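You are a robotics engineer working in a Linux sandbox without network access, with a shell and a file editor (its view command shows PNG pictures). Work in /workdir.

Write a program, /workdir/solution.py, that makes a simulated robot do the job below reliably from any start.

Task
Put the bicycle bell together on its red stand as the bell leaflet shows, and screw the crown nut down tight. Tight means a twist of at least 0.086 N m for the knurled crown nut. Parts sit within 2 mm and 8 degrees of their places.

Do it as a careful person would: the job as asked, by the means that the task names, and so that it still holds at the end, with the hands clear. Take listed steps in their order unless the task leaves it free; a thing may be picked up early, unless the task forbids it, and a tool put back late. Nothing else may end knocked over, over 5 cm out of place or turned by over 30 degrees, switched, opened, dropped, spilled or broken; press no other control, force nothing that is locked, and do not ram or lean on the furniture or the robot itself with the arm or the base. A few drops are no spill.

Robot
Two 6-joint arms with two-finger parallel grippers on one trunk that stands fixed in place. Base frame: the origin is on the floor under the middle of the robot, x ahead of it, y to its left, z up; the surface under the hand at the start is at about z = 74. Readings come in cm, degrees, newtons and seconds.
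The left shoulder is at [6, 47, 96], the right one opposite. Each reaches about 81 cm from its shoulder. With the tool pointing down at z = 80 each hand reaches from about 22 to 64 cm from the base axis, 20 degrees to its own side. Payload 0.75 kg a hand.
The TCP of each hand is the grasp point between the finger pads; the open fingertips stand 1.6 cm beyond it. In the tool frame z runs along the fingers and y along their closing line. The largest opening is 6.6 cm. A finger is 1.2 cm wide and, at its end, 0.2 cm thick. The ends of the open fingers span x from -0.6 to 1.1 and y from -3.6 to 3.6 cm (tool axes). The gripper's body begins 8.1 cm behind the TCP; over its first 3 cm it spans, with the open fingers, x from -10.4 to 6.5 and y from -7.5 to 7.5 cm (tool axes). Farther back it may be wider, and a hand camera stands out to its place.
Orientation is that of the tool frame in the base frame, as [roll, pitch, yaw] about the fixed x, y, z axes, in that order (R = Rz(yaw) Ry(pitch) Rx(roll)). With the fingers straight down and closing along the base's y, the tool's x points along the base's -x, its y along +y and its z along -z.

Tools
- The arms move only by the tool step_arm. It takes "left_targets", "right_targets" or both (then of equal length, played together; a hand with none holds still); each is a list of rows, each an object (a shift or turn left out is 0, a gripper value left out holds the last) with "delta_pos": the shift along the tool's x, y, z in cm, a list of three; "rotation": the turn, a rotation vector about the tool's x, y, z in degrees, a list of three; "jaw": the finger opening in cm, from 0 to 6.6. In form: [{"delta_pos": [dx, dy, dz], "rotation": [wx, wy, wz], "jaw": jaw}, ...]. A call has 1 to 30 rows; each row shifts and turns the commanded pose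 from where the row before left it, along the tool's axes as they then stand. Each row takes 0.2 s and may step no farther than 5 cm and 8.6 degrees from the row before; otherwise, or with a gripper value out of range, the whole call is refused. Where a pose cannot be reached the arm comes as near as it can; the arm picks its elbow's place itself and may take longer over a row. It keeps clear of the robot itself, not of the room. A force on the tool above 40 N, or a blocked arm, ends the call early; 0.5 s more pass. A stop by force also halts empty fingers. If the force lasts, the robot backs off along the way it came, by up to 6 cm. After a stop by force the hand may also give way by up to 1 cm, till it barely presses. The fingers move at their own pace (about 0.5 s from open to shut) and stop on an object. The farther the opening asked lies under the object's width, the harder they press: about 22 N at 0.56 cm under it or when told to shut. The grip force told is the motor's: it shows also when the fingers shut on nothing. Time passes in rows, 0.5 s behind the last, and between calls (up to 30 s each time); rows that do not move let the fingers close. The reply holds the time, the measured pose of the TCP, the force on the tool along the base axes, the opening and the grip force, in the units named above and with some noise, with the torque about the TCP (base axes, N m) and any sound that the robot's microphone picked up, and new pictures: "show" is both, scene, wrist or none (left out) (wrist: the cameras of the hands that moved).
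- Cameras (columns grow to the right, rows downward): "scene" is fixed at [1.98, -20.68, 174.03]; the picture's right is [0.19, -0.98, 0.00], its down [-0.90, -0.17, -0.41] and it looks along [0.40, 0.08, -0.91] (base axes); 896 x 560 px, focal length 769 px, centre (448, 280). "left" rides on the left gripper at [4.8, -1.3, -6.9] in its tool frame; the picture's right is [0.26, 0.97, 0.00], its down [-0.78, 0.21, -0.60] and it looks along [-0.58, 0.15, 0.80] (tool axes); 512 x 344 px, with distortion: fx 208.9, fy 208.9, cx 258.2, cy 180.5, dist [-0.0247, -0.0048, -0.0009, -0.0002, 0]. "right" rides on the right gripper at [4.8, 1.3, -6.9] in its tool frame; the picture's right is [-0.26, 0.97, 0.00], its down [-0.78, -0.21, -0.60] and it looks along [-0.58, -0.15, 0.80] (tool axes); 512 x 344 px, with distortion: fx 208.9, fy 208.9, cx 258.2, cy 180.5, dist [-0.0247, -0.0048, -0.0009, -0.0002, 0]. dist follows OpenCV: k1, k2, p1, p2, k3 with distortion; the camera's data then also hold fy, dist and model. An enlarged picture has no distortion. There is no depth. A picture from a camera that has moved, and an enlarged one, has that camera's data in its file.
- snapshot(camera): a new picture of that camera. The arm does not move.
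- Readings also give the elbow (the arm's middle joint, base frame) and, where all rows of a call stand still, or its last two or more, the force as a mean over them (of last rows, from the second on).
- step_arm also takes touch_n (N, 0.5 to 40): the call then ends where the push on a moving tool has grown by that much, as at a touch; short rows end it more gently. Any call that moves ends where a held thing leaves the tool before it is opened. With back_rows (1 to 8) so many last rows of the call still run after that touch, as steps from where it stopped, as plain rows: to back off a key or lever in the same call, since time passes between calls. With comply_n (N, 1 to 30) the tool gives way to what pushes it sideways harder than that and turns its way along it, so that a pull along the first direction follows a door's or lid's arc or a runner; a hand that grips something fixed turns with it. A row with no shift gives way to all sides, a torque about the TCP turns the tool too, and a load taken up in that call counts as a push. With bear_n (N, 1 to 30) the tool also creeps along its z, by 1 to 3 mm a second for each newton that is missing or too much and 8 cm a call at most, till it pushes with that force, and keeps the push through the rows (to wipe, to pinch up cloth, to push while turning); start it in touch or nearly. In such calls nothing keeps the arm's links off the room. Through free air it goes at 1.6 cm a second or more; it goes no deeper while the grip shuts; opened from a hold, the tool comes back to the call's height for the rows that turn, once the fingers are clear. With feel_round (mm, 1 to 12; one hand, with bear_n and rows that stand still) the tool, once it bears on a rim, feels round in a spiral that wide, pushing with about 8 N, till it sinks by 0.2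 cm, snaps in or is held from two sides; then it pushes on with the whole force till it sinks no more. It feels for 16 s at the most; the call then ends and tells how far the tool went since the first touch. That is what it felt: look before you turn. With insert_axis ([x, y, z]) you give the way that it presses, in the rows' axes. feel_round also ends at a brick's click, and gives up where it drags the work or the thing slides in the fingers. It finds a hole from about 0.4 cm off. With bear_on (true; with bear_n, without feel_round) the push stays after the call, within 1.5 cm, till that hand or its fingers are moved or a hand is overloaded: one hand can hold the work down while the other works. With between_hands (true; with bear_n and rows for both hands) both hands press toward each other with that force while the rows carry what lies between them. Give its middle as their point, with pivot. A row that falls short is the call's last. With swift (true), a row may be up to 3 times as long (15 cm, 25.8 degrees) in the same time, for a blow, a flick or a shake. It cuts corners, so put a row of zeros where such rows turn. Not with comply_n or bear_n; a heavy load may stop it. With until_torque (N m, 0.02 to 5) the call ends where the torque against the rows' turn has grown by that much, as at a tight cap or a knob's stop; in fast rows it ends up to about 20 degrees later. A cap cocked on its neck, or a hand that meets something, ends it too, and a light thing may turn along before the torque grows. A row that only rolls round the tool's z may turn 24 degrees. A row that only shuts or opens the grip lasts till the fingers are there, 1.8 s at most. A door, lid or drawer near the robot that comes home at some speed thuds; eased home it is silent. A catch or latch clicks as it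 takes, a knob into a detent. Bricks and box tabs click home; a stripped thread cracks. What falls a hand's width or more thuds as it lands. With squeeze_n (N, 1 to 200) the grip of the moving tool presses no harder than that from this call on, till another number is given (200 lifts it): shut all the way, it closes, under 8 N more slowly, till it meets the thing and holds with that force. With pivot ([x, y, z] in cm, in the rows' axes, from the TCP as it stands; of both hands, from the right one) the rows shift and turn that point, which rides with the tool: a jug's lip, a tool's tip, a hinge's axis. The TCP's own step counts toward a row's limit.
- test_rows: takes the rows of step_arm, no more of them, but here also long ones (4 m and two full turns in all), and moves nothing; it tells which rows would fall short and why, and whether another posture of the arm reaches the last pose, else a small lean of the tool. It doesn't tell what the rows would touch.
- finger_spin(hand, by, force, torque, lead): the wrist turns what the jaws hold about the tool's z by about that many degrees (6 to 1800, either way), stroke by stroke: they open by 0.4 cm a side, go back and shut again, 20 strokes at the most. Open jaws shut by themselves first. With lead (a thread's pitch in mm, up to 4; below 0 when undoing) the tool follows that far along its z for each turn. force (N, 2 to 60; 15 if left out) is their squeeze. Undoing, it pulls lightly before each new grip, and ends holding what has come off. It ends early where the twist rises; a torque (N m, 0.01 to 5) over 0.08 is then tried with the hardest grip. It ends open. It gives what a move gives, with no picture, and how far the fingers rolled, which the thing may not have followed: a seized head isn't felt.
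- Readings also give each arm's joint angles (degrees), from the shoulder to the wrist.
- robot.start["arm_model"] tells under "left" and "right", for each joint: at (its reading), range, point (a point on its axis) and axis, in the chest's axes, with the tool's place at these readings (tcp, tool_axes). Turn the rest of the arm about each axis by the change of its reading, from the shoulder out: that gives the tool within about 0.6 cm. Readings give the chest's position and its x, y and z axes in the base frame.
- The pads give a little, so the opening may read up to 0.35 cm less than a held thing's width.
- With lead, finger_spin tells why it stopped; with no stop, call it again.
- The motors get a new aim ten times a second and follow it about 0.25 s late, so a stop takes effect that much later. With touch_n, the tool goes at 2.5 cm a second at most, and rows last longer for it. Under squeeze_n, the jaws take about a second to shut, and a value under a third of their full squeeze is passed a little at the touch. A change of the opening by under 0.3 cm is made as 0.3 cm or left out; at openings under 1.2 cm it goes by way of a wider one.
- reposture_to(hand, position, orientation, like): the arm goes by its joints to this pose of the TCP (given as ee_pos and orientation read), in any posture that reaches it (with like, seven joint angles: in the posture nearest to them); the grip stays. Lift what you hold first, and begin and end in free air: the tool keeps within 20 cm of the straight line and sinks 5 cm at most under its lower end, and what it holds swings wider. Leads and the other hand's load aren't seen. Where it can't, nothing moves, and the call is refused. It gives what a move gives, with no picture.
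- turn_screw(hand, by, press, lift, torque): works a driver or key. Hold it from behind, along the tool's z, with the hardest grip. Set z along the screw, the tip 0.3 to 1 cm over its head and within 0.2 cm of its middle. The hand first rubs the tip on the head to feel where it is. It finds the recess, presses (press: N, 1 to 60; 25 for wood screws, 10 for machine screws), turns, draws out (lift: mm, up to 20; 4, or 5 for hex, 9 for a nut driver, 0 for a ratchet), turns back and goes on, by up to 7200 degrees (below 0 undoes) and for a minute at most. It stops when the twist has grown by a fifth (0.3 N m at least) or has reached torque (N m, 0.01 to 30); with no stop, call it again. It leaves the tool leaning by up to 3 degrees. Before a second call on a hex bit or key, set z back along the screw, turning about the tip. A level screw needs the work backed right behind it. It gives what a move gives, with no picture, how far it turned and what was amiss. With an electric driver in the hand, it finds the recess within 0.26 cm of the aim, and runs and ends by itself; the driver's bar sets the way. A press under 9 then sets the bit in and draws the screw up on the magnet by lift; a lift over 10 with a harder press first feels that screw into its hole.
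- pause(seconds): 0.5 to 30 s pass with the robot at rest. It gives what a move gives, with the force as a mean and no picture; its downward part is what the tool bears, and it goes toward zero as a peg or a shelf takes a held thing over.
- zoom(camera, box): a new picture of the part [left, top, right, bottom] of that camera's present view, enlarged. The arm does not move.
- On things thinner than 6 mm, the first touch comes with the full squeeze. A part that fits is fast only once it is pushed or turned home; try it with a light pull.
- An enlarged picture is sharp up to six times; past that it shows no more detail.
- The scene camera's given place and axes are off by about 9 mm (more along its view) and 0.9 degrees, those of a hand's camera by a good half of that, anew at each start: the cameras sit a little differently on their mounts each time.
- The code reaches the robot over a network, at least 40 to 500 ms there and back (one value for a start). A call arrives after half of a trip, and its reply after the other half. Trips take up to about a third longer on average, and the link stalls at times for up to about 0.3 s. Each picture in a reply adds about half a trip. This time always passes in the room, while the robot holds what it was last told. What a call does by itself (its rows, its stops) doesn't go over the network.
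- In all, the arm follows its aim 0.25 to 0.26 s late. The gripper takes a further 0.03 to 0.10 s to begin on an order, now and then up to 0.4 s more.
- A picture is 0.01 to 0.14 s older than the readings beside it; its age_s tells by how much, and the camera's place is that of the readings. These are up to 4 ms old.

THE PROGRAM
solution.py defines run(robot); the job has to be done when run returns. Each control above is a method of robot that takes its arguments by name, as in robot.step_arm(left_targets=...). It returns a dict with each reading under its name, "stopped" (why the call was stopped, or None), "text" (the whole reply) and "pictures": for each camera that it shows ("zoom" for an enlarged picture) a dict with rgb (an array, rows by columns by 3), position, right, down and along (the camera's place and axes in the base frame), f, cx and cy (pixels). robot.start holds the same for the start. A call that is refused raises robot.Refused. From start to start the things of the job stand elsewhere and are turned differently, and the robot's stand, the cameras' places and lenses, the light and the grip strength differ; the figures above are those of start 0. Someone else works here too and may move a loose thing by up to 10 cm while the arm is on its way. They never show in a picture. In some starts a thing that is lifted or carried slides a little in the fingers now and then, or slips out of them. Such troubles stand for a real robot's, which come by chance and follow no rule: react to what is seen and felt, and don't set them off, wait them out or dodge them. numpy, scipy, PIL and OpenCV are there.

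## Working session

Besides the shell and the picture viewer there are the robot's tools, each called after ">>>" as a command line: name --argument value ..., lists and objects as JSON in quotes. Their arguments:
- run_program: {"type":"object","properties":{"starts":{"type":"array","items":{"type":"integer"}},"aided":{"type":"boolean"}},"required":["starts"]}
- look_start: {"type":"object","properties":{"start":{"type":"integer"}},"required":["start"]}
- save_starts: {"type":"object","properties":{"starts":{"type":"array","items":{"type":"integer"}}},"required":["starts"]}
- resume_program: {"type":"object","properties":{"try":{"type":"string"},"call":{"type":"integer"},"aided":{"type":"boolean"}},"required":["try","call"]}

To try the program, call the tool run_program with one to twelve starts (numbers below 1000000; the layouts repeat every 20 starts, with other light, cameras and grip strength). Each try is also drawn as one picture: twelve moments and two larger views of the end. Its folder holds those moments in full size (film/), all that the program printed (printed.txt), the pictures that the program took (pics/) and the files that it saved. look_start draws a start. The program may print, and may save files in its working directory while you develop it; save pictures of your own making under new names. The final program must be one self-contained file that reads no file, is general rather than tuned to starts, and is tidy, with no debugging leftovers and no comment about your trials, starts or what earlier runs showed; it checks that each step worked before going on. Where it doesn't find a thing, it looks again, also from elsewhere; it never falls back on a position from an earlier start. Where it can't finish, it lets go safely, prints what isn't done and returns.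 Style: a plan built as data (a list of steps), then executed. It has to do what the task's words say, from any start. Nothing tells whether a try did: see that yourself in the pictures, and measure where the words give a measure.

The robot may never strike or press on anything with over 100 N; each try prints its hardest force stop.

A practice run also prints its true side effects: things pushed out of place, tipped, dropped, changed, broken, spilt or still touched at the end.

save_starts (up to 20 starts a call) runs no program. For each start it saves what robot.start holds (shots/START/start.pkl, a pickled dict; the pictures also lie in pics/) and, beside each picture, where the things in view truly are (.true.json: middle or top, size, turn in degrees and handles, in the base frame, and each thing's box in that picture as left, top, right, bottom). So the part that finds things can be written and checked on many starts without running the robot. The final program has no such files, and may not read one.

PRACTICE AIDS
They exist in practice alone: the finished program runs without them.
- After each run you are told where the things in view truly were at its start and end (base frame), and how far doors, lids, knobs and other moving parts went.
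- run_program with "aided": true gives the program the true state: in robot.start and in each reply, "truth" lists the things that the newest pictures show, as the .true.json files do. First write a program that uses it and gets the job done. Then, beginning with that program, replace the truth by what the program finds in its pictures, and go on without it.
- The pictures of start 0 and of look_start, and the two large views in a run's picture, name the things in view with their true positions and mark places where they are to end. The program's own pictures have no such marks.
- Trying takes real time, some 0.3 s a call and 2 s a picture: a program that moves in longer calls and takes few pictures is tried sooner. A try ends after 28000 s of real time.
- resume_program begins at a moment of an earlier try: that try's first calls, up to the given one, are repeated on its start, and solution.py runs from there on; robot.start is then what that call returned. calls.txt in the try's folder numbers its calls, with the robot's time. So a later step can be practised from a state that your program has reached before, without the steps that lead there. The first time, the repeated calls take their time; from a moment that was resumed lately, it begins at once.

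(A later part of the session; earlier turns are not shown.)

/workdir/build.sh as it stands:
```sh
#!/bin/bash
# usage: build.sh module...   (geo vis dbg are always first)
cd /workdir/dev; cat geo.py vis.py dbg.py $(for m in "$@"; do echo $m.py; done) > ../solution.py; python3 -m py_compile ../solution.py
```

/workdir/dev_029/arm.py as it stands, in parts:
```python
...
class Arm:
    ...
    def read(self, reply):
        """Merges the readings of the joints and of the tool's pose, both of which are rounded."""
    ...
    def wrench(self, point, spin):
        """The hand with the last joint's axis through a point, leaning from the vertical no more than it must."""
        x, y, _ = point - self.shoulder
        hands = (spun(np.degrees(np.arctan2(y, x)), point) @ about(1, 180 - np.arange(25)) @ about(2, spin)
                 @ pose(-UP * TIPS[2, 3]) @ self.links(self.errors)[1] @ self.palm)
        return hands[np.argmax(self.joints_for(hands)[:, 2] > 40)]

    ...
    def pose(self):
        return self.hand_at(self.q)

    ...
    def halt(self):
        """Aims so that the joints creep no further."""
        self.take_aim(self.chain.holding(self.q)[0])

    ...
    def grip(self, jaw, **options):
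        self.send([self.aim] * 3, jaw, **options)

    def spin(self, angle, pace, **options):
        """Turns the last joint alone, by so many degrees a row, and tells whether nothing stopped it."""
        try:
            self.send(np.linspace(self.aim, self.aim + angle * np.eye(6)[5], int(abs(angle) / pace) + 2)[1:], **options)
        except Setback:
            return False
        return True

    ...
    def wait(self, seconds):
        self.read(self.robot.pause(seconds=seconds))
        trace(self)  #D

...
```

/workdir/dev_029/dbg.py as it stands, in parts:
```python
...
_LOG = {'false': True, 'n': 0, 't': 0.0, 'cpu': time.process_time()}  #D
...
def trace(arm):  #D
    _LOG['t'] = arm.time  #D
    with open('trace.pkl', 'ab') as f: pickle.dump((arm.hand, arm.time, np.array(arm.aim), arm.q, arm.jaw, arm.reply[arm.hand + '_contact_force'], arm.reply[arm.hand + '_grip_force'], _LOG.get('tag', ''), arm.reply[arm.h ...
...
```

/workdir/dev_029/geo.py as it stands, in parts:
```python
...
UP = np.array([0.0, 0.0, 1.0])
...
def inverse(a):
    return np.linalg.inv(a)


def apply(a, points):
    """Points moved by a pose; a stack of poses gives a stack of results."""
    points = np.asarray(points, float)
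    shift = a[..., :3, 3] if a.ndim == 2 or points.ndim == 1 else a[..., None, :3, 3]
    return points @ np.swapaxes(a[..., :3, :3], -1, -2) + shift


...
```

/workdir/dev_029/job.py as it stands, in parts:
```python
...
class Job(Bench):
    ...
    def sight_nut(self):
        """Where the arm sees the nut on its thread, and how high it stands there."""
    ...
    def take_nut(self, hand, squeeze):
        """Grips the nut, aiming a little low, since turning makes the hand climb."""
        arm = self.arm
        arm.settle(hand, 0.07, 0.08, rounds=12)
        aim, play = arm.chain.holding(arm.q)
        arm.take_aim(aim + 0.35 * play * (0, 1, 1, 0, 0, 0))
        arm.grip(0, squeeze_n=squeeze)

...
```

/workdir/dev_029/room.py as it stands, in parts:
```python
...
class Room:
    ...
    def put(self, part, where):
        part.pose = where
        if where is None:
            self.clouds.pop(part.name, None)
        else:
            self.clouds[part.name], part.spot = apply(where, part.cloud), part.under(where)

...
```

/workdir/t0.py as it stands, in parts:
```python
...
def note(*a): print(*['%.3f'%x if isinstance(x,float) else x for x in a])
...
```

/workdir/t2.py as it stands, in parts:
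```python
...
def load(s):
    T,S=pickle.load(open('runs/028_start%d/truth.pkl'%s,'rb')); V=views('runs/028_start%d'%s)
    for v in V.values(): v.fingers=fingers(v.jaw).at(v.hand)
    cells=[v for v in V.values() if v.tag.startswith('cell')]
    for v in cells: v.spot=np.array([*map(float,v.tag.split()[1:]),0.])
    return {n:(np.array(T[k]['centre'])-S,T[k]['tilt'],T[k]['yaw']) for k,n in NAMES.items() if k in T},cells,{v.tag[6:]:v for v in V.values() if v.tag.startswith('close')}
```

```bash
cd /workdir && export OMP_NUM_THREADS=1 OPENBLAS_NUM_THREADS=1; awk -F'[][ ]' '$2>=440 && $2<=536' runs/029_start312/log.txt | cut -c1-200 | tail -18; python3 - <<'E'
import pickle,numpy as np
np.set_printoptions(precision=2,suppress=True,linewidth=200)
f=open('runs/029_start312/trace.pkl','rb')
while True:
    try: r=pickle.load(f)
    except EOFError: break
    if 505<r[1]<538: print(r[0],r[1],r[2],r[3],r[3]-r[2],r[4],r[5])
E
grep -h EXAMINE runs/029_*/log.txt | awk '{print $4,$6,$7,$9}' | column -c 200
```

```text
[441 61] gripped lever 1.460 8.600 [ 0.063 -0.15   0.001  0.112  0.044  0.253]
[445 61] held lever 0.54/0.58 n250 [ 0.033 -0.031  0.047  0.296  0.597  1.066] jaw 1.440
[445 61] way lever seat 6.469 right tilt 0
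[455 62] drift 0.60/0.60 n312 [-0.061 -0.022 -0.058  0.007  0.023  0.055]
[455 62] held lever 0.47/0.47 n252 [ 0.005 -0.011  0.01  -0.378 -1.546 -0.18 ] jaw 1.440
[455 62] hover q [49. 65. 24. 17. 89. 96.] oblique 11 release 0.080 0.320 moved 0.049
[483 62]    settled 17 slides left 0 aims 6 s 25 [ 0.031  0.024 -0.061 -0.178  0.014 -0.342]
[483 62] held lever 0.45/0.45 n253 [ 0.005 -0.     0.012 -0.042  0.467  0.328] jaw 1.440
[510 62]    settled 14 slides left 0 aims 5 s 24 [ 0.016 -0.039  0.048 -0.81  -0.146 -0.002]
[510 63] held lever 0.43/0.43 n252 [-0.005  0.007  0.003 -0.832 -0.21  -0.1  ] jaw 1.460
[510 63] engaged [ 0.008  0.04  -0.009]
[533 63]    settled 14 slides left 0 aims 7 s 21 [-0.128 -0.188 -1.179 -0.477  0.551 -0.279]
[535 63] released 2.050 [ 0.061  0.085  0.439  0.297 -0.239  0.168]
right 506.1 [48.73 61.27 28.01 18.91 86.7  94.83] [48.75 63.56 28.32 18.79 86.74 94.85] [ 0.01  2.29  0.31 -0.12  0.04  0.02] 1.44 [1.1, 0.7, -2.1]
right 507.0 [48.8  62.47 27.94 18.9  86.74 94.85] [48.76 63.52 29.1  18.86 85.99 94.64] [-0.04  1.05  1.17 -0.05 -0.75 -0.21] 1.46 [11.5, 14.5, 1.5]
right 509.2 [48.8  62.47 27.94 18.9  86.74 94.85] [48.77 63.48 29.65 18.9  85.45 94.52] [-0.02  1.    1.72 -0.01 -1.3  -0.33] 1.46 [12.5, 13.5, -0.4]
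right 510.1 [48.66 60.71 29.31 19.01 85.44 94.52] [48.77 63.48 29.   18.89 86.02 94.52] [ 0.11  2.77 -0.3  -0.12  0.57  0.  ] 1.46 [-6.8, -7.7, -4.5]
right 511.8 [48.66 60.71 29.31 19.01 85.44 94.52] [48.74 63.48 28.88 18.91 86.1  94.53] [ 0.08  2.77 -0.42 -0.11  0.65  0.01] 1.46 [-5.1, -6.7, -3.1]
right 512.8 [49.04 66.68 21.91 18.39 90.07 95.92] [48.94 66.28 23.58 18.47 89.2  95.4 ] [-0.1  -0.4   1.67  0.08 -0.87 -0.53] 1.5 [-6.4, -8.2, 3.3]
right 513.7 [48.71 66.68 21.91 18.41 90.07 95.92] [48.93 66.32 23.6  18.47 89.19 95.49] [ 0.23 -0.36  1.69  0.06 -0.87 -0.44] 1.5 [-13.3, -13.1, 2.8]
right 514.7 [48.82 65.47 23.25 18.58 89.19 95.49] [48.9  66.58 22.79 18.4  89.7  95.51] [ 0.08  1.11 -0.46 -0.17  0.51  0.02] 1.47 [0.5, -0.7, 3.2]
right 516.9 [48.82 65.47 23.25 18.58 89.19 95.49] [48.91 66.58 22.78 18.41 89.69 95.51] [ 0.09  1.11 -0.47 -0.17  0.5   0.02] 1.47 [-0.6, 0.5, 2.9]
right 517.8 [48.86 65.69 22.43 18.52 89.69 95.51] [48.9  66.63 22.6  18.4  89.87 95.52] [ 0.04  0.94  0.17 -0.11  0.18  0.01] 1.47 [-12.3, -15.2, -0.3]
right 520.0 [48.86 65.69 22.43 18.52 89.69 95.51] [48.91 66.64 22.5  18.41 89.95 95.54] [ 0.05  0.94  0.07 -0.1   0.26  0.03] 1.46 [-10.8, -11.0, -0.2]
right 520.9 [48.82 65.74 22.16 18.52 89.94 95.54] [48.91 66.67 22.4  18.38 90.11 95.55] [ 0.1   0.93  0.24 -0.14  0.17  0.01] 1.46 [-11.3, -12.9, -0.3]
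right 523.1 [48.82 65.74 22.16 18.52 89.94 95.54] [48.91 66.69 22.31 18.37 90.11 95.62] [ 0.09  0.95  0.15 -0.16  0.17  0.08] 1.46 [-10.0, -9.8, 0.0]
right 524.0 [48.86 65.78 21.96 18.48 90.11 95.62] [48.91 66.73 22.12 18.37 90.3  95.64] [ 0.05  0.95  0.16 -0.1   0.19  0.02] 1.46 [-12.1, -13.5, -1.0]
right 526.3 [48.86 65.78 21.96 18.48 90.11 95.62] [48.91 66.78 21.8  18.36 90.42 95.79] [ 0.05  1.   -0.16 -0.11  0.31  0.17] 1.46 [-11.0, -12.4, 0.0]
right 527.2 [48.94 65.85 21.45 18.47 90.42 95.79] [48.91 66.83 21.61 18.37 90.68 95.94] [-0.03  0.98  0.16 -0.1   0.26  0.15] 1.46 [-11.9, -12.8, -0.9]
right 529.4 [48.94 65.85 21.45 18.47 90.42 95.79] [48.91 66.86 21.5  18.37 90.74 95.91] [-0.03  1.01  0.05 -0.1   0.32  0.12] 1.46 [-9.7, -11.4, 0.9]
right 530.3 [48.87 65.91 21.16 18.48 90.74 95.92] [48.92 67.27 20.17 18.37 91.49 96.11] [ 0.04  1.36 -0.98 -0.11  0.75  0.2 ] 1.46 [-11.0, -13.0, 0.3]
right 532.5 [48.87 65.91 21.16 18.48 90.74 95.92] [48.92 67.32 20.02 18.37 91.52 96.13] [ 0.04  1.42 -1.13 -0.11  0.78  0.21] 1.46 [-8.5, -11.3, 0.7]
right 533.4 [49.03 66.28 19.68 18.48 91.52 96.13] [48.93 67.3  20.51 18.48 91.31 96.21] [-0.09  1.02  0.83  0.   -0.21  0.08] 1.46 [-3.1, -4.9, 0.0]
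right 535.7 [49.03 66.28 19.68 18.48 91.52 96.13] [48.93 67.37 19.59 18.5  91.81 96.2 ] [-0.1   1.09 -0.09  0.03  0.3   0.08] 2.05 [0.4, 0.6, 1.1]bash: column: command not found
```

```bash
cd /workdir && cat sh.py; ls runs/029_start312 | head -30; grep -n -E "^ *[0-9]+ .*(51[0-9]|52[0-9]|53[0-9])\.[0-9]" runs/029_start312/calls.txt | head -40
```

```text
# sheet of a run's s###.jpg overlays: sh.py run first last [cols] [scale]
import sys,cv2,numpy as np,glob
run=sys.argv[1]; F=sorted(glob.glob('runs/%s/s[0-9][0-9][0-9].jpg'%run))
idx=[]
for a in sys.argv[2].split(','):
    if '-' in a[1:]: i,j=a.split('-'); idx+=range(int(i),int(j)+1)
    else: idx.append(int(a))
cols=int(sys.argv[3]) if len(sys.argv)>3 else 4; w=int(sys.argv[4]) if len(sys.argv)>4 else 480
ims=[]
for i in idx:
    if i>len(F): break
    im=cv2.imread(F[i-1 if i>0 else i]); im=(255*(im/255.)**.75).astype(np.uint8); im=cv2.resize(im,(w,w*346//512),interpolation=cv2.INTER_AREA)
    cv2.putText(im,'s%d'%i,(4,im.shape[0]-6),0,.5,(255,255,0),1,cv2.LINE_AA); ims.append(im)
ims+=[np.zeros_like(ims[0])]*(-len(ims)%cols)
cv2.imwrite('pics/a.png',np.vstack([np.hstack(ims[i:i+cols]) for i in range(0,len(ims),cols)])); print(len(F))
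calls.txt
film
film.png
log.txt
pics
printed.txt
s001.jpg
s002.jpg
s003.jpg
s004.jpg
s005.jpg
s006.jpg
s007.jpg
s008.jpg
s009.jpg
s010.jpg
s011.jpg
s012.jpg
s013.jpg
s014.jpg
s015.jpg
s016.jpg
s017.jpg
s018.jpg
s019.jpg
s020.jpg
s021.jpg
s022.jpg
s023.jpg
s024.jpg
268:268 510.1 s reposture_to
269:269 510.4 s zoom
270:270 511.8 s pause
271:271 512.8 s reposture_to
272:272 513.7 s reposture_to
273:273 514.7 s reposture_to
274:274 516.9 s pause
275:275 517.8 s reposture_to
276:276 520.0 s pause
277:277 520.9 s reposture_to
278:278 523.1 s pause
279:279 524.0 s reposture_to
280:280 526.3 s pause
281:281 527.2 s reposture_to
282:282 529.4 s pause
283:283 530.3 s reposture_to
284:284 532.5 s pause
285:285 533.4 s reposture_to
286:286 533.7 s zoom
287:287 535.7 s step_arm
288:288 538.7 s step_arm
841:841 1510.2 s snapshot
842:842 1515.1 s step_arm
843:843 1516.0 s reposture_to
844:844 1516.2 s zoom
845:845 1517.8 s zoom
846:846 1518.5 s snapshot
847:847 1525.8 s step_arm
848:848 1526.7 s reposture_to
849:849 1526.9 s zoom
850:850 1530.0 s step_arm
851:851 1530.9 s reposture_to
852:852 1531.1 s zoom
853:853 1532.6 s pause
854:854 1533.5 s reposture_to
855:855 1534.5 s reposture_to
856:856 1536.7 s pause
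857:857 1538.4 s step_arm
```

```bash
cd /workdir && export OMP_NUM_THREADS=1 OPENBLAS_NUM_THREADS=1; ./build.sh arm kit find room cal bench job; (python3 fake.py all 0 1 2 3 4 5 6 7 8 9 > /tmp/f1.txt & python3 fake.py all 10 11 12 13 14 15 16 17 18 19 > /tmp/f2.txt; wait); cat /tmp/f1.txt /tmp/f2.txt | sed -E 's/\[ +/[/g; s/ +/ /g' | awk '/^start/{printf "\n%s %s%s%s:", $2,$3,$4,$5; next} {n=$1; k=2; if($2=="ring"){k=3}; i=index($0,"place"); split(substr($0,i+7),a," "); printf " %s %s%s%s e%s;", substr(n,1,3), ($k=="seat"?"":$k" "), $(k+1), $(k+2), a[3]}'; echo; grep -h EXAMINE runs/029_*/log.txt | sed -E 's/.*EXAMINE ([a-z]+) merits \[([^]]*)\] score ([0-9.]+).*/\1 \2 \3/' | sort | paste - - - -
```

```text
0 [44.-4.]: lev 1.8r e70; spr 4.1r e60; gea 1.5l e57; pin 2.3l e57; rot 1.0l e59; fir 1.9l e57; sec 3.0l e53; dom 9.9l e57; nut 1.1l e58;
1 [44.1.]: lev 3.7r e48; spr 8.7l e40; gea 1.3l e67; pin 1.7l e61; rot 0.9l e67; fir 1.7l e66; sec 2.1l e56; dom 1.8r e59; nut 1.3r e59;
2 [44.-4.]: lev 1.7r e63; spr 4.1r e60; gea 1.5l e57; pin 2.3l e57; rot 1.1l e59; fir 2.0l e57; sec 3.0l e53; dom 1.7r e74; nut 1.2l e58;
3 [39.6.]: lev 1.0l e62; spr 3.3l e73; gea 1.4l e91; pin 1.7l e87; rot 1.1l e64; fir 1.8l e90; sec 2.0l e83; dom 1.8r e61; nut 1.0l e89;
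4 [44.-4.]: lev 8.0r e66; spr 4.8r e80; gea 1.5l e57; pin 2.3l e57; rot 1.1l e59; fir 1.9l e57; sec 3.0l e53; dom 1.8r e74; nut 1.1l e58;
5 [49.1.]: lev 5.9r e55; spr 4.1r e60; gea 1.5l e56; pin 2.3l e57; rot 1.0l e60; fir 2.0l e56; sec 3.0l e52; dom 2.1r e63; nut 1.1l e59;
6 [49.6.]: lev 2.8r e70; spr 3.4l e56; gea 1.4l e65; pin 1.8l e59; rot 1.0l e66; fir 1.8l e64; sec 2.2l e61; dom 3.3r e53; nut 2.4r e54;
7 [39.6.]: lev 1.2r e82; spr 9.5r e64; gea 1.3l e91; pin 1.7l e87; rot 1.0l e64; fir 1.8l e90; sec 1.9l e83; dom 1.9r e61; nut 1.4r e62;
8 [44.6.]: lev 1.9r e73; spr 4.2r e58; gea 1.4l e79; pin 1.8l e75; rot 1.1l e78; fir 1.8l e78; sec 2.0l e71; dom 1.5l e87; nut 1.7r e59;
9 [44.-4.]: lev 2.0l e69; spr NONE  e; gea 1.5l e57; pin 2.4l e57; rot 1.1l e59; fir 2.0l e57; sec 3.0l e53; dom 1.7r e74; nut 1.3r e74;
10 [44.-4.]: lev 2.3r e58; spr 4.2r e60; gea 1.5l e57; pin 2.3l e57; rot 1.0l e59; fir 1.9l e57; sec 2.9l e53; dom 1.8r e74; nut 1.3r e74;
11 [44.-4.]: lev 2.1l e69; spr 3.6r e86; gea 1.5l e57; pin 2.4l e57; rot 1.1l e59; fir 2.0l e57; sec 3.0l e53; dom 1.7r e74; nut 1.2l e58;
12 [44.6.]: lev 3.6r e80; spr 3.3l e68; gea 1.4l e79; pin 1.8l e75; rot 1.1l e78; fir 1.8l e78; sec 2.0l e71; dom 1.5l e79; nut 1.7r e59;
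13 [39.1.]: lev 2.2r e94; spr 3.9l e54; gea 1.4l e79; pin 1.7l e74; rot 1.1l e75; fir 1.8l e79; sec 1.9l e70; dom 1.7r e71; nut 1.2r e68;
14 [39.-9.]: lev 1.2r e70; spr 3.7r e59; gea 1.6l e62; pin 2.2r e56; rot 1.5l e56; fir 2.1l e62; sec 3.4l e49; dom 1.7r e97; nut REST 6.0r e75; nut 1.3r e96;
15 [44.-4.]: lev 2.4l e68; spr 4.1r e86; gea 1.5l e57; pin 2.3l e57; rot 1.0l e59; fir 1.9l e57; sec 3.0l e53; dom 3.3l e73; nut 1.3r e74;
16 [49.1.]: lev 4.4r e90; spr 6.3r e60; gea 1.5l e56; pin 2.3l e57; rot 1.0l e60; fir 2.0l e56; sec 3.0l e52; dom 1.6l e62; nut 1.6r e60;
17 [44.11.]: lev REST 4.6r e58; lev 1.7l e71; spr 8.9l e50; gea 1.4l e89; pin 1.8l e85; rot 1.0l e63; fir 1.8l e88; sec 2.0l e83; dom 1.5l e90; nut 1.0l e89;
18 [39.-9.]: lev 2.1r e93; spr 3.9r e75; gea 1.6l e62; pin 2.3r e56; rot 1.5l e56; fir 2.1l e62; sec 3.3l e49; dom 1.8r e97;
19 [44.-4.]: lev 1.9r e70; spr 7.3r e46; gea 1.5l e57; pin 2.3l e57; rot 1.0l e59; fir 1.9l e57; sec 2.9l e53; dom 1.7r e74; nut 1.3r e74;
dome 0.358 0.152 0.061	dome 0.372 0.335 0.057	dome 0.393 0.181 0.060	dome 0.422 0.212 0.115
dome 0.564 0.609 0.506	dome 0.566 0.574 0.486	dome 0.573 0.619 0.526	dome 0.604 0.491 0.506
dome 0.609 0.574 0.531	lever 0.242 0.27  0.298	lever 0.257 0.248 0.163	lever 0.259 0.247 0.372
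lever 0.26  0.205 0.234	lever 0.263 0.226 0.131	lever 0.279 0.229 0.196	lever 0.354 0.333 0.454
lever 0.468 0.486 0.634	lever 0.51  0.463 0.589	lever 0.524 0.526 0.538	lever 0.533 0.498 0.523
lever 0.615 0.582 0.635	nut 0.226 0.198 0.035	nut 0.244 0.257 0.065	nut 0.263 0.313 0.080
nut 0.269 0.259 0.067	nut 0.403 0.521 0.418	nut 0.475 0.423 0.568	nut 0.548 0.569 0.425
nut 0.549 0.613 0.514	nut 0.553 0.615 0.494	nut 0.555 0.632 0.503	nut 0.557 0.608 0.505
nut 0.557 0.622 0.511	nut 0.566 0.595 0.541	nut 0.567 0.558 0.472	nut 0.584 0.501 0.440
nut 0.636 0.637 0.637	spring 0.24  0.399 0.039	spring 0.334 0.404 0.041	spring 0.351 0.306 0.216
spring 0.365 0.311 0.113	spring 0.546 0.518 0.509	spring 0.622 0.641 0.465	spring 0.638 0.645 0.438
spring 0.645 0.61  0.391	spring 0.709 0.67  0.548	spring 0.714 0.681 0.495	
```

```bash
cd /workdir && cat dev/e20.py; cat runs/030_start303/printed.txt | head -60; ls -t *.py | head -5
```

```text
def run(robot):
    arm=Arm(robot,'right'); arm.follow([np.array([60.,30,80,0,70,0])]); arm.halt()
    def ok(tool):
        step=inverse(arm.chain.root@arm.chain.forward(arm.aim))@tool
        r=robot.test_rows(right_targets=[{'delta_pos':step[:3,3].tolist(),'rotation':turn_vector(step[:3,:3]).tolist()}])
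        return r
    seen=set(); R=[]
    for yaw,pitch in ((0,0),(90,0),(180,0),(180,-25),(0,25),(135,0)):
        for z in (76.5,80,84,88):
            lo,hi=10.,40.
            for k in range(7):
                x=(lo+hi)/2; r=ok(pose((x,-10,z))@about(2,yaw)@about(1,pitch)@DOWN); t=r['text']
                key=''.join(c for c in t if not c.isdigit())[:60]
                if key not in seen: seen.add(key); note({k:v for k,v in r.items() if k!='pictures'})
                if 'short' in t and 'no row' not in t.lower() and 'none' not in t.lower(): lo=x
                else: hi=x
            note(yaw,pitch,z,hi)
solution.py
t0.py
t6.py
f2.py
fake.py
```

```bash
cd /workdir && cut -c1-420 runs/030_start303/log.txt; python3 - <<'E'
import pickle,numpy as np
s=pickle.load(open('/workdir/shots/3/start.pkl','rb'))
print(s['chest position'], s['arm_model']['right']['point'][:2])
E
```

```text
[4 0] {'stopped': None, 'text': 'every row is in reach', 'every row is in reach': '', 'truth': [{'name': 'thumb lever', 'centre': [48.8, 6.9, 75.6], 'size': [5.0, 4.6, 1.5], 'yaw': 120.0, 'tilt': 0, 'foot_top_z': [74.9, 76.4]}, {'name': 'return spring', 'centre': [26.8, 6.9, 75.2], 'size': [2.7, 0.7, 0.6], 'yaw': -1.0, 'tilt': 0, 'foot_top_z': [74.9, 75.4]}, {'name': 'white gear', 'centre': [30.5, 17.5, 75.9], 'size'
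[4 0] {'stopped': None, 'text': "right hand would fall short: row 1 (row 1: the arm would meet the robot's body; short by 5.5 cm and 17.0 degrees; no clear posture reaches the last pose from here)", 'right hand would fall short': "row 1 (row 1: the arm would meet the robot's body; short by 5.5 cm and 17.0 degrees; no clear posture reaches the last pose from here)", 'truth': [{'name': 'thumb lever', 'centre': [48.8, 6
[4 0] 0 0 76.500 23.359
[4 0] 0 0 80 19.609
[4 0] 0 0 84 18.906
[4 0] 0 0 88 10.234
[4 0] 90 0 76.500 23.828
[4 0] 90 0 80 23.359
[4 0] 90 0 84 21.484
[4 0] 90 0 88 10.234
[4 0] 180 0 76.500 20.781
[4 0] 180 0 80 19.844
[4 0] 180 0 84 18.203
[4 0] 180 0 88 10.234
[4 0] 180 -25 76.500 18.438
[4 0] 180 -25 80 18.672
[4 0] 180 -25 84 18.672
[4 0] 180 -25 88 10.234
[4 0] 0 25 76.500 18.906
[4 0] 0 25 80 19.375
[4 0] 0 25 84 19.375
[4 0] 0 25 88 10.234
[4 0] 135 0 76.500 23.828
[4 0] 135 0 80 23.125
[4 0] 135 0 84 20.781
[4 0] 135 0 88 10.234
[0.0, 0.01, 96.0] [[6.0, -47.0, -4.81], [6.0, -47.0, 0.0]]
```

```bash
cd /workdir && cat nutlog.sh; ./nutlog.sh 029_start312 | tail -42 | cut -c1-170; ./nutlog.sh 029_start300 | tail -12 | cut -c1-170
```

```text
#!/bin/bash
sed -n '/## step 13/,$p' runs/$1/log.txt | grep -e NUT -e hard -e 'spun False' -e SLID -e SETB -e 'crown nut' -e dome | sed 's/  */ /g; s/truth //; s/knurled crown //; s/chrome //; s/ tilt 0//; s/\.000//' | awk '{sub(/^\[[0-9]+ [0-9]+\] /,""); if($1=="NUT") printf "\n"; printf "%s | ", $0}' | cut -c1-220; echo

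NUT [0.018 0.005 9.423] | dome [-0.1 0. 7.8] yaw -94 tilt 1 | nut [-0.1 0. 10. ] yaw 19 | 
NUT [0.031 0.069 9.352] | dome [-0.1 0. 7.8] yaw -94 tilt 1 | nut [-0.1 0. 9.9] yaw 81 | 
NUT [ 0.021 -0.018 9.249] | dome [-0.1 0. 7.8] yaw -94 tilt 1 | nut [-0.1 0. 9.9] yaw 141 | 
NUT [ 0.014 -0.017 9.253] | dome [-0.1 0.1 7.8] yaw -94 tilt 1 | nut [-0.1 0. 9.8] yaw -158 | 
NUT [ 0.02 -0.017 9.176] | dome [-0.1 0.1 7.8] yaw -94 tilt 1 | nut [-0.1 0. 9.7] yaw -97 | 
NUT [ 0.023 -0.013 9.094] | dome [-0.1 0.1 7.8] yaw -94 tilt 1 | nut [-0.1 0.1 9.7] yaw -38 | 
NUT [0.007 0.009 8.968] | dome [-0.1 0.1 7.8] yaw -94 tilt 1 | nut [-0.1 0.1 9.6] yaw 22 | 
NUT [ 0.018 -0.017 8.922] | dome [-0.1 0.1 7.8] yaw -94 tilt 1 | nut [-0.1 0.1 9.5] yaw 92 | 
NUT [-0.003 0.025 8.924] | dome [-0.1 0.1 7.8] yaw -95 tilt 1 | nut [-0.1 0.1 9.5] yaw -11 | hard [0.107 0.055 0.015 0.056 0.046 0.117] 1.470 20 | 
NUT [ 0.029 -0.016 8.906] | dome [-0.1 0.1 7.8] yaw -95 tilt 1 | nut [-0.1 0.1 9.5] yaw -13 | spun False 0.050 1.500 [0.037 0.087 0.026] | 
NUT [-0.025 0.038 8.878] | dome [-0.1 0.1 7.8] yaw -95 tilt 1 | nut [-0.1 0.1 9.5] yaw -13 | hard [0.09 0.088 0.053 0.074 0.067 0.074] 1.490 19.900 | 
NUT [-0.018 0.023 8.9 ] | dome [-0.1 0.1 7.8] yaw -95 tilt 1 | nut [-0.1 0.1 9.5] yaw -14 | hard [0.142 0.111 0.042 0.042 0.043 0.093] 1.470 20.100 | 
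NUT [-0.001 0.019 8.886] | dome [-0.1 0.1 7.8] yaw -95 tilt 1 | nut [-0.1 0.1 9.5] yaw -16 | spun False 0.038 1.500 [ 0.108 0.098 -0.077] | 
NUT [-0.025 0.016 8.89 ] | dome [-0.1 0.1 7.8] yaw -95 tilt 1 | nut [-0.1 0.1 9.5] yaw -16 | hard [0.127 0.118 0.047 0.106 0.024 0.096] 1.470 19.900 | 
NUT [-0.05 -0.053 8.884] | dome [-0.1 0.1 7.8] yaw -95 tilt 1 | nut [-0.1 0.1 9.5] yaw -17 | hard [0.139 0.148 0.098 0.039 0.085 0.053] 1.490 19.900 | 
NUT [-0.016 0.03 8.898] | dome [-0.1 0.1 7.8] yaw -95 tilt 1 | nut [-0.1 0.1 9.5] yaw -19 | hard [0.155 0.124 0.107 0.084 0.047 0.037] 1.490 20.100 | 
NUT [-0.02 0.022 8.884] | dome [-0.1 0.1 7.8] yaw -95 tilt 1 | nut [-0.1 0.1 9.5] yaw -20 | hard [0.168 0.13 0.112 0.064 0.095 0.057] 1.490 20.700 | 
NUT [-0.003 0.023 8.911] | dome [-0.1 0.1 7.8] yaw -95 tilt 1 | nut [-0.1 0.1 9.5] yaw -22 | hard [0.138 0.123 0.113 0.14 0.084 0.041] 1.490 20 | 
NUT [-0.007 0.019 8.918] | dome [-0.1 0.1 7.8] yaw -95 tilt 1 | nut [-0.1 0.1 9.5] yaw -24 | hard [0.149 0.143 0.117 0.097 0.089 0.057] 1.500 20.100 | 
NUT [-0.024 0.028 8.853] | dome [-0.1 0.1 7.8] yaw -96 tilt 1 | nut [-0.1 0.1 9.5] yaw -25 | hard [0.08 0.11 0.11 0.142 0.117 0.071] 1.500 19.600 | 
NUT [-0.046 -0.058 8.882] | dome [-0.1 0.1 7.8] yaw -96 tilt 1 | nut [-0.1 0.1 9.5] yaw -27 | hard [0.077 0.143 0.143 0.14 0.141 0.119] 1.500 19.800 | 
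NUT [-0.023 0.037 8.87 ] | dome [-0.1 0.1 7.8] yaw -96 tilt 1 | nut [-0.1 0.1 9.5] yaw -28 | hard [0.098 0.111 0.1 0.125 0.123 0.147] 1.500 19.700 | 
NUT [-0.026 0.025 8.885] | dome [-0.1 0.1 7.8] yaw -96 tilt 1 | nut [-0.1 0.1 9.5] yaw -30 | hard [0.067 0.109 0.156 0.18 0.14 0.128] 1.500 19.800 | 

NUT [0.007 0.013 9.351] | dome [0. 0. 7.8] yaw 5 tilt 1 | nut [ 0. 0. 10.] yaw 116 | 
NUT [ 0.003 -0.018 9.266] | dome [-0.1 0. 7.8] yaw 5 tilt 1 | nut [0. 0. 9.9] yaw -180 | 
NUT [ 0.009 -0.018 9.244] | dome [-0.1 0. 7.8] yaw 5 tilt 1 | nut [-0.1 0. 9.9] yaw -17 | hard [0.034 0.071 0.003 0.062 0.039 0.012] 1.460 33.400 | 
NUT [ 0.002 -0.012 9.228] | dome [-0.1 0. 7.8] yaw 5 tilt 1 | nut [-0.1 0. 9.8] yaw -41 | 
NUT [-0.011 -0.026 9.13 ] | dome [-0.1 0. 7.8] yaw 5 tilt 1 | nut [-0.1 -0.1 9.8] yaw 7 | 
NUT [ 0.011 -0.021 9.058] | dome [-0.1 0. 7.8] yaw 5 tilt 1 | nut [-0.1 -0.1 9.7] yaw 59 | 
NUT [-0.021 -0.032 8.982] | dome [-0.1 -0.1 7.8] yaw 5 tilt 1 | nut [-0.1 -0.1 9.6] yaw 119 | 
NUT [-0.011 -0.02 8.923] | dome [-0.1 -0.1 7.8] yaw 5 tilt 1 | nut [-0.1 -0.1 9.6] yaw -169 | 
NUT [ 0.021 -0.026 8.885] | dome [-0.1 -0.1 7.8] yaw 5 tilt 1 | nut [-0.1 -0.1 9.5] yaw -108 | spun False 0.004 1.480 [-0.077 -0.141 -0.074] | STAND SLID | 
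NUT [ 0.16 -0.047 8.902] | dome [-0.1 -0.1 7.8] yaw 4 tilt 1 | nut [-0.1 -0.2 9.5] yaw -148 | hard [0.096 0.112 0.103 0.12 0.14 0.18 ] 1.460 32.800 | 
NUT [-0.006 -0.014 8.858] | dome [-0.2 -0.1 7.8] yaw 4 tilt 1 | nut [-0.1 -0.2 9.5] yaw -157 | hard [0.173 0.123 0.147 0.209 0.116 0.126] 1.480 33.200 | 
```

```bash
cd /workdir && cat dev/ex.py | head -20; grep -n -E "hard|spun False" runs/029_start312/log.txt | head -3; awk -F'[: ]+' '$3>2020 && $3<2075' runs/029_start312/calls.txt | tr '\n' ';'; for d in runs/0[12]*; do [ -f $d/trace.pkl ] && python3 - $d <<'E'
import pickle,sys
f=open(sys.argv[1]+'/trace.pkl','rb'); m=0
while True:
    try: r=pickle.load(f)
    except Exception: break
    try: m=max(m,r[6])
    except Exception: pass
if m>16: print(sys.argv[1][5:],m,end='; ')
E
done
```

```text
def tiles(robot):
    out=[]
    for v0 in (140,280):
        for u0 in (150,374,598):
            p=robot.zoom(camera='scene',box=[u0,v0,u0+224,v0+140])['pictures']['zoom']; out.append(p)
    return out
def from_truth(part,t,S):
    off={'lever':46.3}.get(part.name,0)
    c=apply(spun(-off),part.cloud); c=(c.min(0)+c.max(0))/2
    w=pose(np.array(t['centre'])-S)@spun(t['yaw'])@pose(-c)@spun(-off)
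    w[2,3]=floor(w[:3,3]) if w[2,3]<.5 else .9
    return w
NAMES={'thumb lever':'lever','return spring':'spring','chrome dome':'dome','knurled crown nut':'nut'}
def truth(job):
    T={t['name']:t for t in job.robot.start['truth']+job.robot.step_arm(left_targets=[{}],show='scene')['truth']}
    S=np.array(T['bell stand']['centre'])*(1,1,0)+(0,0,74.9)
    for k,n in NAMES.items():
        if k in T and job.parts[n] not in job.fitted: job.room.put(job.parts[n],from_truth(job.parts[n],T[k],S))
    return T,S

461:[2012 159]    hard [0.107 0.055 0.015 0.056 0.046 0.117] 1.470 20.000
469:[2029 161]    spun False 0.050 1.500 [0.037 0.087 0.026]
477:[2050 163]    hard [0.09  0.088 0.053 0.074 0.067 0.074] 1.490 19.900
019_start3 17.6; 025_start1 33.3; 026_start1 33.3; 027_start1 26.4; 029_start300 33.6; 029_start303 23.0; 029_start312 21.0; 029_start314 33.6; 
```

```bash
cd /workdir && sed -n 445,462p runs/029_start312/log.txt | cut -c1-150; awk '$2>1965 && $2<2003' runs/029_start312/calls.txt | tr '\n' ';'
```

```text
[1973 158]    settled 1 slides left 3 aims 0 s 1 [-0.02   0.007  0.02  -0.043 -0.061  0.438]
[1978 158]    spun True 0.054 1.470 [ 0.004 -0.004 -0.009]
[1980 158]    spun True 0.015 1.470 [ 0.014 -0.03  -0.008]
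[1982 158]    spun True 0.028 1.470 [ 0.019 -0.05  -0.018]
[1984 158]    spun True 0.077 1.470 [ 0.017 -0.053 -0.012]
[1987 158]    spun True 0.115 1.490 [-0.048 -0.061 -0.02 ]
[1989 158]    spun True 0.171 1.470 [-0.231 -0.019 -0.062]
[1991 158]    spun True 0.104 1.470 [-0.179  0.007 -0.07 ]
[1994 158]    spun True 0.177 1.460 [-0.2    0.163 -0.097]
[1997 159] drift 0.58/0.59 n178 [-0.071  0.037 -0.001  0.019  0.068 -0.057]
[1997 159] look nut 0.61/0.61 n335 [-0.002  0.025  0.002  0.063  0.103  6.769]
[1997 159] NUT [-0.003  0.025  8.924]
[1997 159]       truth chrome dome [-0.1  0.1  7.8] yaw -95.000 tilt 1
[1997 159]       truth knurled crown nut [-0.1  0.1  9.5] yaw -11.000 tilt 0
[1997 159]       truth bell stand [-0.1  0.1  4.8] yaw -90.000 tilt 0
[2002 159]    settled 1 slides left 3 aims 0 s 1 [-0.034 -0.032 -0.021 -0.004 -0.136  0.018]
[2012 159]    hard [0.107 0.055 0.015 0.056 0.046 0.117] 1.470 20.000
[2019 160] drift 0.64/0.69 n93 [-0.124  0.096 -0.005 -0.001  0.114  0.058]
1106 1968.2 s step_arm;1107 1969.2 s reposture_to;1108 1969.3 s zoom;1109 1970.7 s zoom;1110 1971.4 s snapshot;1111 1972.7 s pause;1112 1973.7 s reposture_to;1113 1974.6 s reposture_to;1114 1976.4 s step_arm;1115 1978.9 s step_arm;1116 1980.6 s step_arm;1117 1982.3 s step_arm;1118 1984.2 s step_arm;1119 1987.2 s step_arm;1120 1989.2 s step_arm;1121 1991.8 s step_arm;1122 1994.3 s step_arm;1123 1995.6 s step_arm;1124 1996.5 s step_arm;1125 1997.4 s reposture_to;1126 1997.6 s zoom;1127 1999.2 s zoom;1128 1999.9 s snapshot;1129 2001.3 s pause;1130 2002.3 s reposture_to;
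```

```bash
cd /workdir && sed -n 20,40p dev/ex.py; cat dev/e19.py | head -20; ls runs/029_start312/*.pkl
```

```text
def restore(robot,start,run):
    class R: pass
    R.start=pickle.load(open('/workdir/shots/%d/start.pkl'%start,'rb'))
    job=Job(R); job.robot=robot; r=robot.pause(seconds=.5)
    for a,(e,c,p,h,aim,ld) in zip(job.arms,pickle.load(open('/workdir/runs/%s/state.pkl'%run,'rb'))):
        a.robot=robot; a.errors,a.covariance,a.palm,a.held,a.aim=e,c,p,h,aim; a.read(r)
        if ld: a.load=job.parts['nut']; a.width=1.6; job.active=a
    for step in PLAN[:-1]:
        p=job.parts[step.name]; job.room.put(p,job.seat(step)); job.fitted.append(p)
    return job
def tr(r,*names):
    for t in r.get('truth',[]):
        if any(n in t['name'] for n in names): note('      truth',{k:v for k,v in t.items() if k not in('box','size')})
def sees(arm, spot, reach):
    view = View(arm.lens, arm.camera_at(arm.q))
    points = spot + reach * np.c_[circle(8), np.zeros(8)]
    points = points[(np.abs(points[:, :2]) > (4.6, 6.6)).any(1) | (spot[2] > 1)]
    sight = view.eye - spot
    return (unit(sight)[2] > 0.8 and np.linalg.norm(sight) < 36 and view.inside(view.project(points)[0], 25).all()
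            and not view.hidden(points, fingers(arm.jaw).at(arm.pose) + STAND).any())
def overlook(job, spot, distance):
    outward = unit(spot * (1, 1, 0)) * np.exp(-np.linalg.norm(spot[:2]) / 10)
    ways = []
    for arm in job.arms:
        cost = lambda sight, q: -6 * sight[..., 2] - 3 * sight @ outward + np.maximum(50 - q[..., 2], 0) / 40 + np.abs(q[..., 3:] - arm.q[3:]).max(-1) / 300
        hand = job.room.vantage(arm, spot, distance, cost)
        if hand is not None:
            ways.append((cost(unit((hand @ inverse(arm.palm))[:3, 3] - spot), arm.joints_for(hand)) + 0.5 * (arm is not job.active), arm, hand))
    _, arm, hand = min(ways, key=lambda way: way[0])
    job.use(arm); job.room.go(arm, hand, WIDEST); note('overlook', arm.hand, spot, arm.q, unit(arm.camera_at(arm.q)[:3, 3] - spot))
    return arm
def run(robot):
    job=Job(robot)
runs/029_start312/state00.pkl
runs/029_start312/state01.pkl
runs/029_start312/state02.pkl
runs/029_start312/state03.pkl
runs/029_start312/state04.pkl
runs/029_start312/state05.pkl
runs/029_start312/state06.pkl
runs/029_start312/state07.pkl
runs/029_start312/state08.pkl
runs/029_start312/state09.pkl
runs/029_start312/state10.pkl
runs/029_start312/state11.pkl
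runs/029_start312/state12.pkl
runs/029_start312/state13.pkl
runs/029_start312/state14.pkl
runs/029_start312/trace.pkl
runs/029_start312/views.pkl
```

```bash
cd /workdir && cat > dev/res.py <<'E'
def restore(robot, run, number):
    class R: start = pickle.load(open('/workdir/shots/0/start.pkl', 'rb'))
    job = Job(R); now = robot.start['t']; r = robot.pause(seconds=.5)
    arms, hand, parts, fitted, S = pickle.load(open('/workdir/runs/%s/state%02d.pkl' % (run, number), 'rb'))[:5]
    aims = {}
    with open('/workdir/runs/%s/trace.pkl' % run, 'rb') as f:
        while True:
            try: x = pickle.load(f)
            except EOFError: break
            if x[1] <= now + .05: aims[x[0]] = x[2]
    for h, a in job.arms.items():
        a.chain.__dict__.update(arms[h].pop('chain_')); a.__dict__.update(arms[h]); a.robot = robot; a.aim = aims[h]; a.read(r)
    job.arm = job.arms[x[0] if x[1] <= now + 30 else hand]
    for n, (where, spot) in parts.items(): job.room.put(job.parts[n], where); job.parts[n].spot = spot
    job.fitted = [job.parts[n] for n in fitted]
    if S is not None: _LOG['S'] = S
    return job
def yaw_of(robot, hand, name='nut'):
    return [(t['name'].split()[-1], t['yaw']) for t in robot.snapshot(camera=hand)['truth'] if name in t['name'] or 'dome' in t['name']]
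E
cat > dev/e21.py <<'E'
def run(robot):
    job = restore(robot, '029_start312', 13); arm = job.arm; nut = job.parts['nut']
    job.room.put(nut, pose(UP * 8.9))
    def stroke(angle, pace, start=-10, dx=-0.3):
        arm.spin(start - arm.q[5] - arm.errors[5], 22); arm.halt()
        point = job.sight_nut()[0] + .42 * UP
        job.take_nut(arm.wrench(point, start) @ pose((dx, 0, 0)), 200)
        q0 = arm.q[5]; axis = apply(inverse(arm.pose), point)
        arm.spin(angle, pace); tw = [arm.twist]; q1 = arm.q[5]
        for _ in range(2): arm.wait(.5); tw.append(arm.twist)
        y = yaw_of(robot, arm.hand)
        note('STROKE', angle, pace, tw, 'turned %.1f' % (q1 - q0), arm.jaw, apply(arm.pose, axis) - point, y)
        arm.halt(); arm.grip(2.6)
    for angle, pace in ((23, 23.5), (23, 23.5), (23, 23.5), (46, 12), (46, 12), (23, 23.5)): stroke(angle, pace)
    job.sight_nut()
E
./build.sh arm kit find room cal bench job res e21
```

```text
(no output)
```

>>> resume_program --try "029_start312" --call 1125 --aided true

```text
start 312: the program crashed; ended at 2001 s after 5 calls; force stops 0; side effects: none; picture: runs/031_start312/film.png
truly, at the start (base frame, cm): thumb lever middle [33.2, -21.3, 75.2], turned -121.0 degrees; return spring middle [32.7, -10.2, 75.2], turned 137.0 degrees; white gear middle [35.5, 17.5, 75.9], turned -90.0 degrees; brass pinion middle [35.5, 25.0, 76.0], turned -90.0 degrees; green rotor middle [43.5, 18.5, 76.2], turned -90.0 degrees; striker ring middle [43.8, 26.0, 75.9], turned -90.0 degrees; striker ring middle [50.6, 26.0, 75.9], turned -90.0 degrees; chrome dome middle [52.2, 20.0, 76.0], turned -71.0 degrees; knurled crown nut middle [42.1, -11.1, 75.5], turned 121.0 degrees; bell stand middle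 [44.0, 6.0, 79.7], turned -90.0 degrees; bell board middle [43.0, 6.0, 75.1], turned -90.0 degrees; bell leaflet middle [70.0, -21.5, 87.3], turned -90.0 degrees
truly, at the end (base frame, cm): thumb lever middle [41.4, 4.7, 81.8], turned -90.0 degrees; return spring middle [43.8, 4.4, 81.7], turned -180.0 degrees; white gear middle [43.8, 7.6, 81.5], turned 7.0 degrees; brass pinion middle [43.9, 6.0, 81.7], turned 92.0 degrees; green rotor middle [43.9, 6.0, 82.5], turned -89.0 degrees; striker ring middle [43.9, 7.6, 82.5], turned -47.0 degrees; striker ring middle [44.0, 4.6, 82.5], turned 69.0 degrees; chrome dome middle [43.9, 6.1, 82.7], turned -95.0 degrees; knurled crown nut middle [43.9, 6.1, 84.4], turned -11.0 degrees; bell stand middle [43.9, 6.1, 79.7], turned -90.0 degrees; bell board middle [42.9, 6.0, 75.1], turned -90.0 degrees; orange t-shirt middle [73.7, 11.5, 76.6], its own corners (two of the hem, then the upper outer ends) [[71.4, 17.0, 74.6], [76.1, 14.5, 74.2], [70.3, 10.6, 74.1], [88.3, 11.7, 74.7]], the middle of its top edge [77.5, 7.6, 74.2], 20% lying open; cage nut middle [54.0, -46.5, 76.1], turned -90.0 degrees; cage nut middle [54.0, -53.0, 76.1], turned -90.0 degrees; bell leaflet middle [70.0, -21.5, 87.3], turned -90.0 degrees; worn pulley middle [55.0, -60.5, 76.1], turned -90.0 degrees
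Traceback (most recent call last):
  File "solution.py", line 1830, in run
    for angle, pace in ((23, 23.5), (23, 23.5), (23, 23.5), (46, 12), (46, 12), (23, 23.5)): stroke(angle, pace)
                                                                                             ~~~~~~^^^^^^^^^^^^^
  File "solution.py", line 1822, in stroke
    point = job.sight_nut()[0] + .42 * UP
            ~~~~~~~~~~~~~^^
  File "solution.py", line 1674, in sight_nut
    drift = self.drift()
  File "solution.py", line 1381, in drift
    raise Setback('the stand is not where it was')
<run_path>.Setback: the stand is not where it was
```

```bash
cd /workdir && python3 - <<'E'
s=open('dev/res.py').read()
s=s.replace("if x[1] <= now + .05: aims[x[0]] = x[2]","if x[1] <= now + .05: aims[x[0]] = x[2]; hand = x[0]").replace("job.arms[x[0] if x[1] <= now + 30 else hand]","job.arms[hand]")
open('dev/res.py','w').write(s)
E
cat runs/031_start312/log.txt; ./build.sh arm kit find room cal bench job res e21
```

```text
[2000 1] drift 0.00/0.00 n0 [0. 0. 0. 0. 0. 0.]
[2000 1] drift 0.00/0.00 n0 [0. 0. 0. 0. 0. 0.]
```

>>> resume_program --try "029_start312" --call 1125 --aided true

```text
start 312: the program ran to its end; ended at 2119 s after 104 calls; force stops 0; side effects: none; picture: runs/032_start312/film.png
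truly, at the start (base frame, cm): thumb lever middle [33.2, -21.3, 75.2], turned -121.0 degrees; return spring middle [32.7, -10.2, 75.2], turned 137.0 degrees; white gear middle [35.5, 17.5, 75.9], turned -90.0 degrees; brass pinion middle [35.5, 25.0, 76.0], turned -90.0 degrees; green rotor middle [43.5, 18.5, 76.2], turned -90.0 degrees; striker ring middle [43.8, 26.0, 75.9], turned -90.0 degrees; striker ring middle [50.6, 26.0, 75.9], turned -90.0 degrees; chrome dome middle [52.2, 20.0, 76.0], turned -71.0 degrees; knurled crown nut middle [42.1, -11.1, 75.5], turned 121.0 degrees; bell stand middle [44.0, 6.0, 79.7], turned -90.0 degrees; bell board middle [43.0, 6.0, 75.1], turned -90.0 degrees; bell leaflet middle [70.0, -21.5, 87.3], turned -90.0 degrees
truly, at the end (base frame, cm): thumb lever middle [41.4, 4.7, 81.8], turned -90.0 degrees; chrome dome middle [43.9, 6.1, 82.7], turned -95.0 degrees; knurled crown nut middle [43.9, 6.1, 84.4], turned -15.0 degrees; bell stand middle [43.9, 6.1, 79.7], turned -90.0 degrees; bell board middle [43.0, 6.0, 75.1], turned -90.0 degrees; orange t-shirt middle [73.7, 11.5, 76.6], its own corners (two of the hem, then the upper outer ends) [[71.4, 17.0, 74.6], [76.1, 14.5, 74.2], [70.3, 10.6, 74.1], [88.3, 11.7, 74.7]], the middle of its top edge [77.5, 7.6, 74.2], 20% lying open; cage nut middle [54.0, -46.5, 76.1], turned -90.0 degrees; bell leaflet middle [70.0, -21.5, 87.3], turned -90.0 degrees; cage nut middle [54.0, -53.0, 76.1], turned -90.0 degrees; worn pulley middle [55.0, -60.5, 76.1], turned -90.0 degrees; folded orange t-shirt middle [72.5, 34.2, 77.1], turned -89.0 degrees; dust shield middle [60.5, -46.5, 75.9], turned -90.0 degrees; dust shield middle [60.5, -53.0, 75.9], turned -90.0 degrees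; folded orange t-shirt middle [73.0, 34.8, 75.0], turned -91.0 degrees; pulley middle [55.5, -69.0, 76.1], turned -90.0 degrees
```

```bash
cd /workdir; grep -E "STROKE|NUT|SLID" runs/032_start312/log.txt | cut -c1-200
```

```text
[2000 2] NUT [-0.003  0.021  8.936]
[2011 2] STROKE 23 23.500 [0.102 0.098 0.118] turned 21.7 1.470 [-0.01  -0.01  -0.009] [('dome', -95.0), ('nut', -12.0), ('nut', -90.0), ('nut', -90.0)]
[2016 3] NUT [-0.027  0.013  8.887]
[2034 4] STROKE 23 23.500 [0.07  0.113 0.103] turned 21.9 1.470 [0.024 0.034 0.006] [('dome', -95.0), ('nut', -13.0), ('nut', -90.0), ('nut', -90.0)]
[2039 5] NUT [-0.054 -0.024  8.828]
[2055 5] STROKE 23 23.500 [0.122 0.101 0.084] turned 22.0 1.470 [-0.019  0.043 -0.018] [('dome', -95.0), ('nut', -14.0), ('nut', -90.0), ('nut', -90.0)]
[2060 7] NUT [-0.03   0.022  8.86 ]
[2072 7] STROKE 46 12 [0.078 0.079 0.019] turned 45.3 1.470 [ 0.029 -0.078  0.01 ] [('dome', -95.0), ('nut', -14.0), ('nut', -90.0), ('nut', -90.0)]
[2078 9] NUT [-0.007 -0.004  8.887]
[2089 9] STROKE 46 12 [ 0.055  0.044 -0.005] turned 45.4 1.470 [-0.016 -0.104 -0.029] [('dome', -95.0), ('nut', -15.0), ('nut', -90.0), ('nut', -90.0)]
[2094 11] NUT [-0.005  0.007  8.94 ]
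[2113 11] STROKE 23 23.500 [0.081 0.079 0.06 ] turned 22.0 1.470 [-0.008 -0.047 -0.073] [('dome', -95.0), ('nut', -15.0), ('nut', -90.0), ('nut', -90.0)]
[2116 13] NUT [-0.025  0.014  8.88 ]
```

```bash
cd /workdir && grep -E "drift|look" runs/032_start312/log.txt | cut -c1-120; python3 sh.py 032_start312 1-6 3 500; for s in 300 312 314; do grep "spun True" runs/029_start$s/log.txt | head -30 | awk '{s+=$5; q+=$5*$5} END{print s/NR, sqrt(q/NR-(s/NR)^2), NR}'; done
```

```text
[2000 1] drift 0.56/0.60 n174 [-0.077  0.037  0.012  0.022  0.085 -0.07 ]
[2000 2] look nut 0.57/0.57 n343 [-0.002  0.02   0.036  0.038  0.071  6.791]
[2016 3] drift 0.60/0.60 n180 [-0.079  0.048  0.013 -0.014  0.105 -0.061]
[2016 3] look nut 0.62/0.62 n338 [-0.026  0.012 -0.049  0.084  0.038  5.888]
[2039 5] drift 0.55/0.60 n166 [-0.073  0.082  0.031 -0.326  0.29  -0.276]
[2039 5] look nut 0.62/0.62 n274 [-0.056 -0.025 -0.058  0.093 -0.076  5.185]
[2060 7] drift 0.60/0.62 n177 [-0.077  0.069  0.01   0.013  0.097 -0.059]
[2060 7] look nut 0.61/0.60 n285 [-0.03   0.022  0.031  0.017  0.027  4.439]
[2078 9] drift 0.59/0.62 n179 [-0.071  0.068  0.005 -0.005  0.108 -0.078]
[2078 9] look nut 0.58/0.58 n336 [-0.006 -0.005  0.027  0.051  0.079  3.635]
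[2094 11] drift 0.59/0.61 n190 [-0.065  0.035  0.033 -0.001  0.08  -0.047]
[2094 11] look nut 0.57/0.57 n339 [-0.004  0.007  0.053  0.028  0.099  3.057]
[2116 13] drift 0.67/0.59 n127 [-0.06   0.053  0.025  0.024  0.097 -0.064]
[2116 13] look nut 0.56/0.56 n323 [-0.025  0.013 -0.06   0.087  0.017  2.836]
14
0.0298667 0.0208562 30
0.0379667 0.0211589 30
0.0373 0.0273948 30
```

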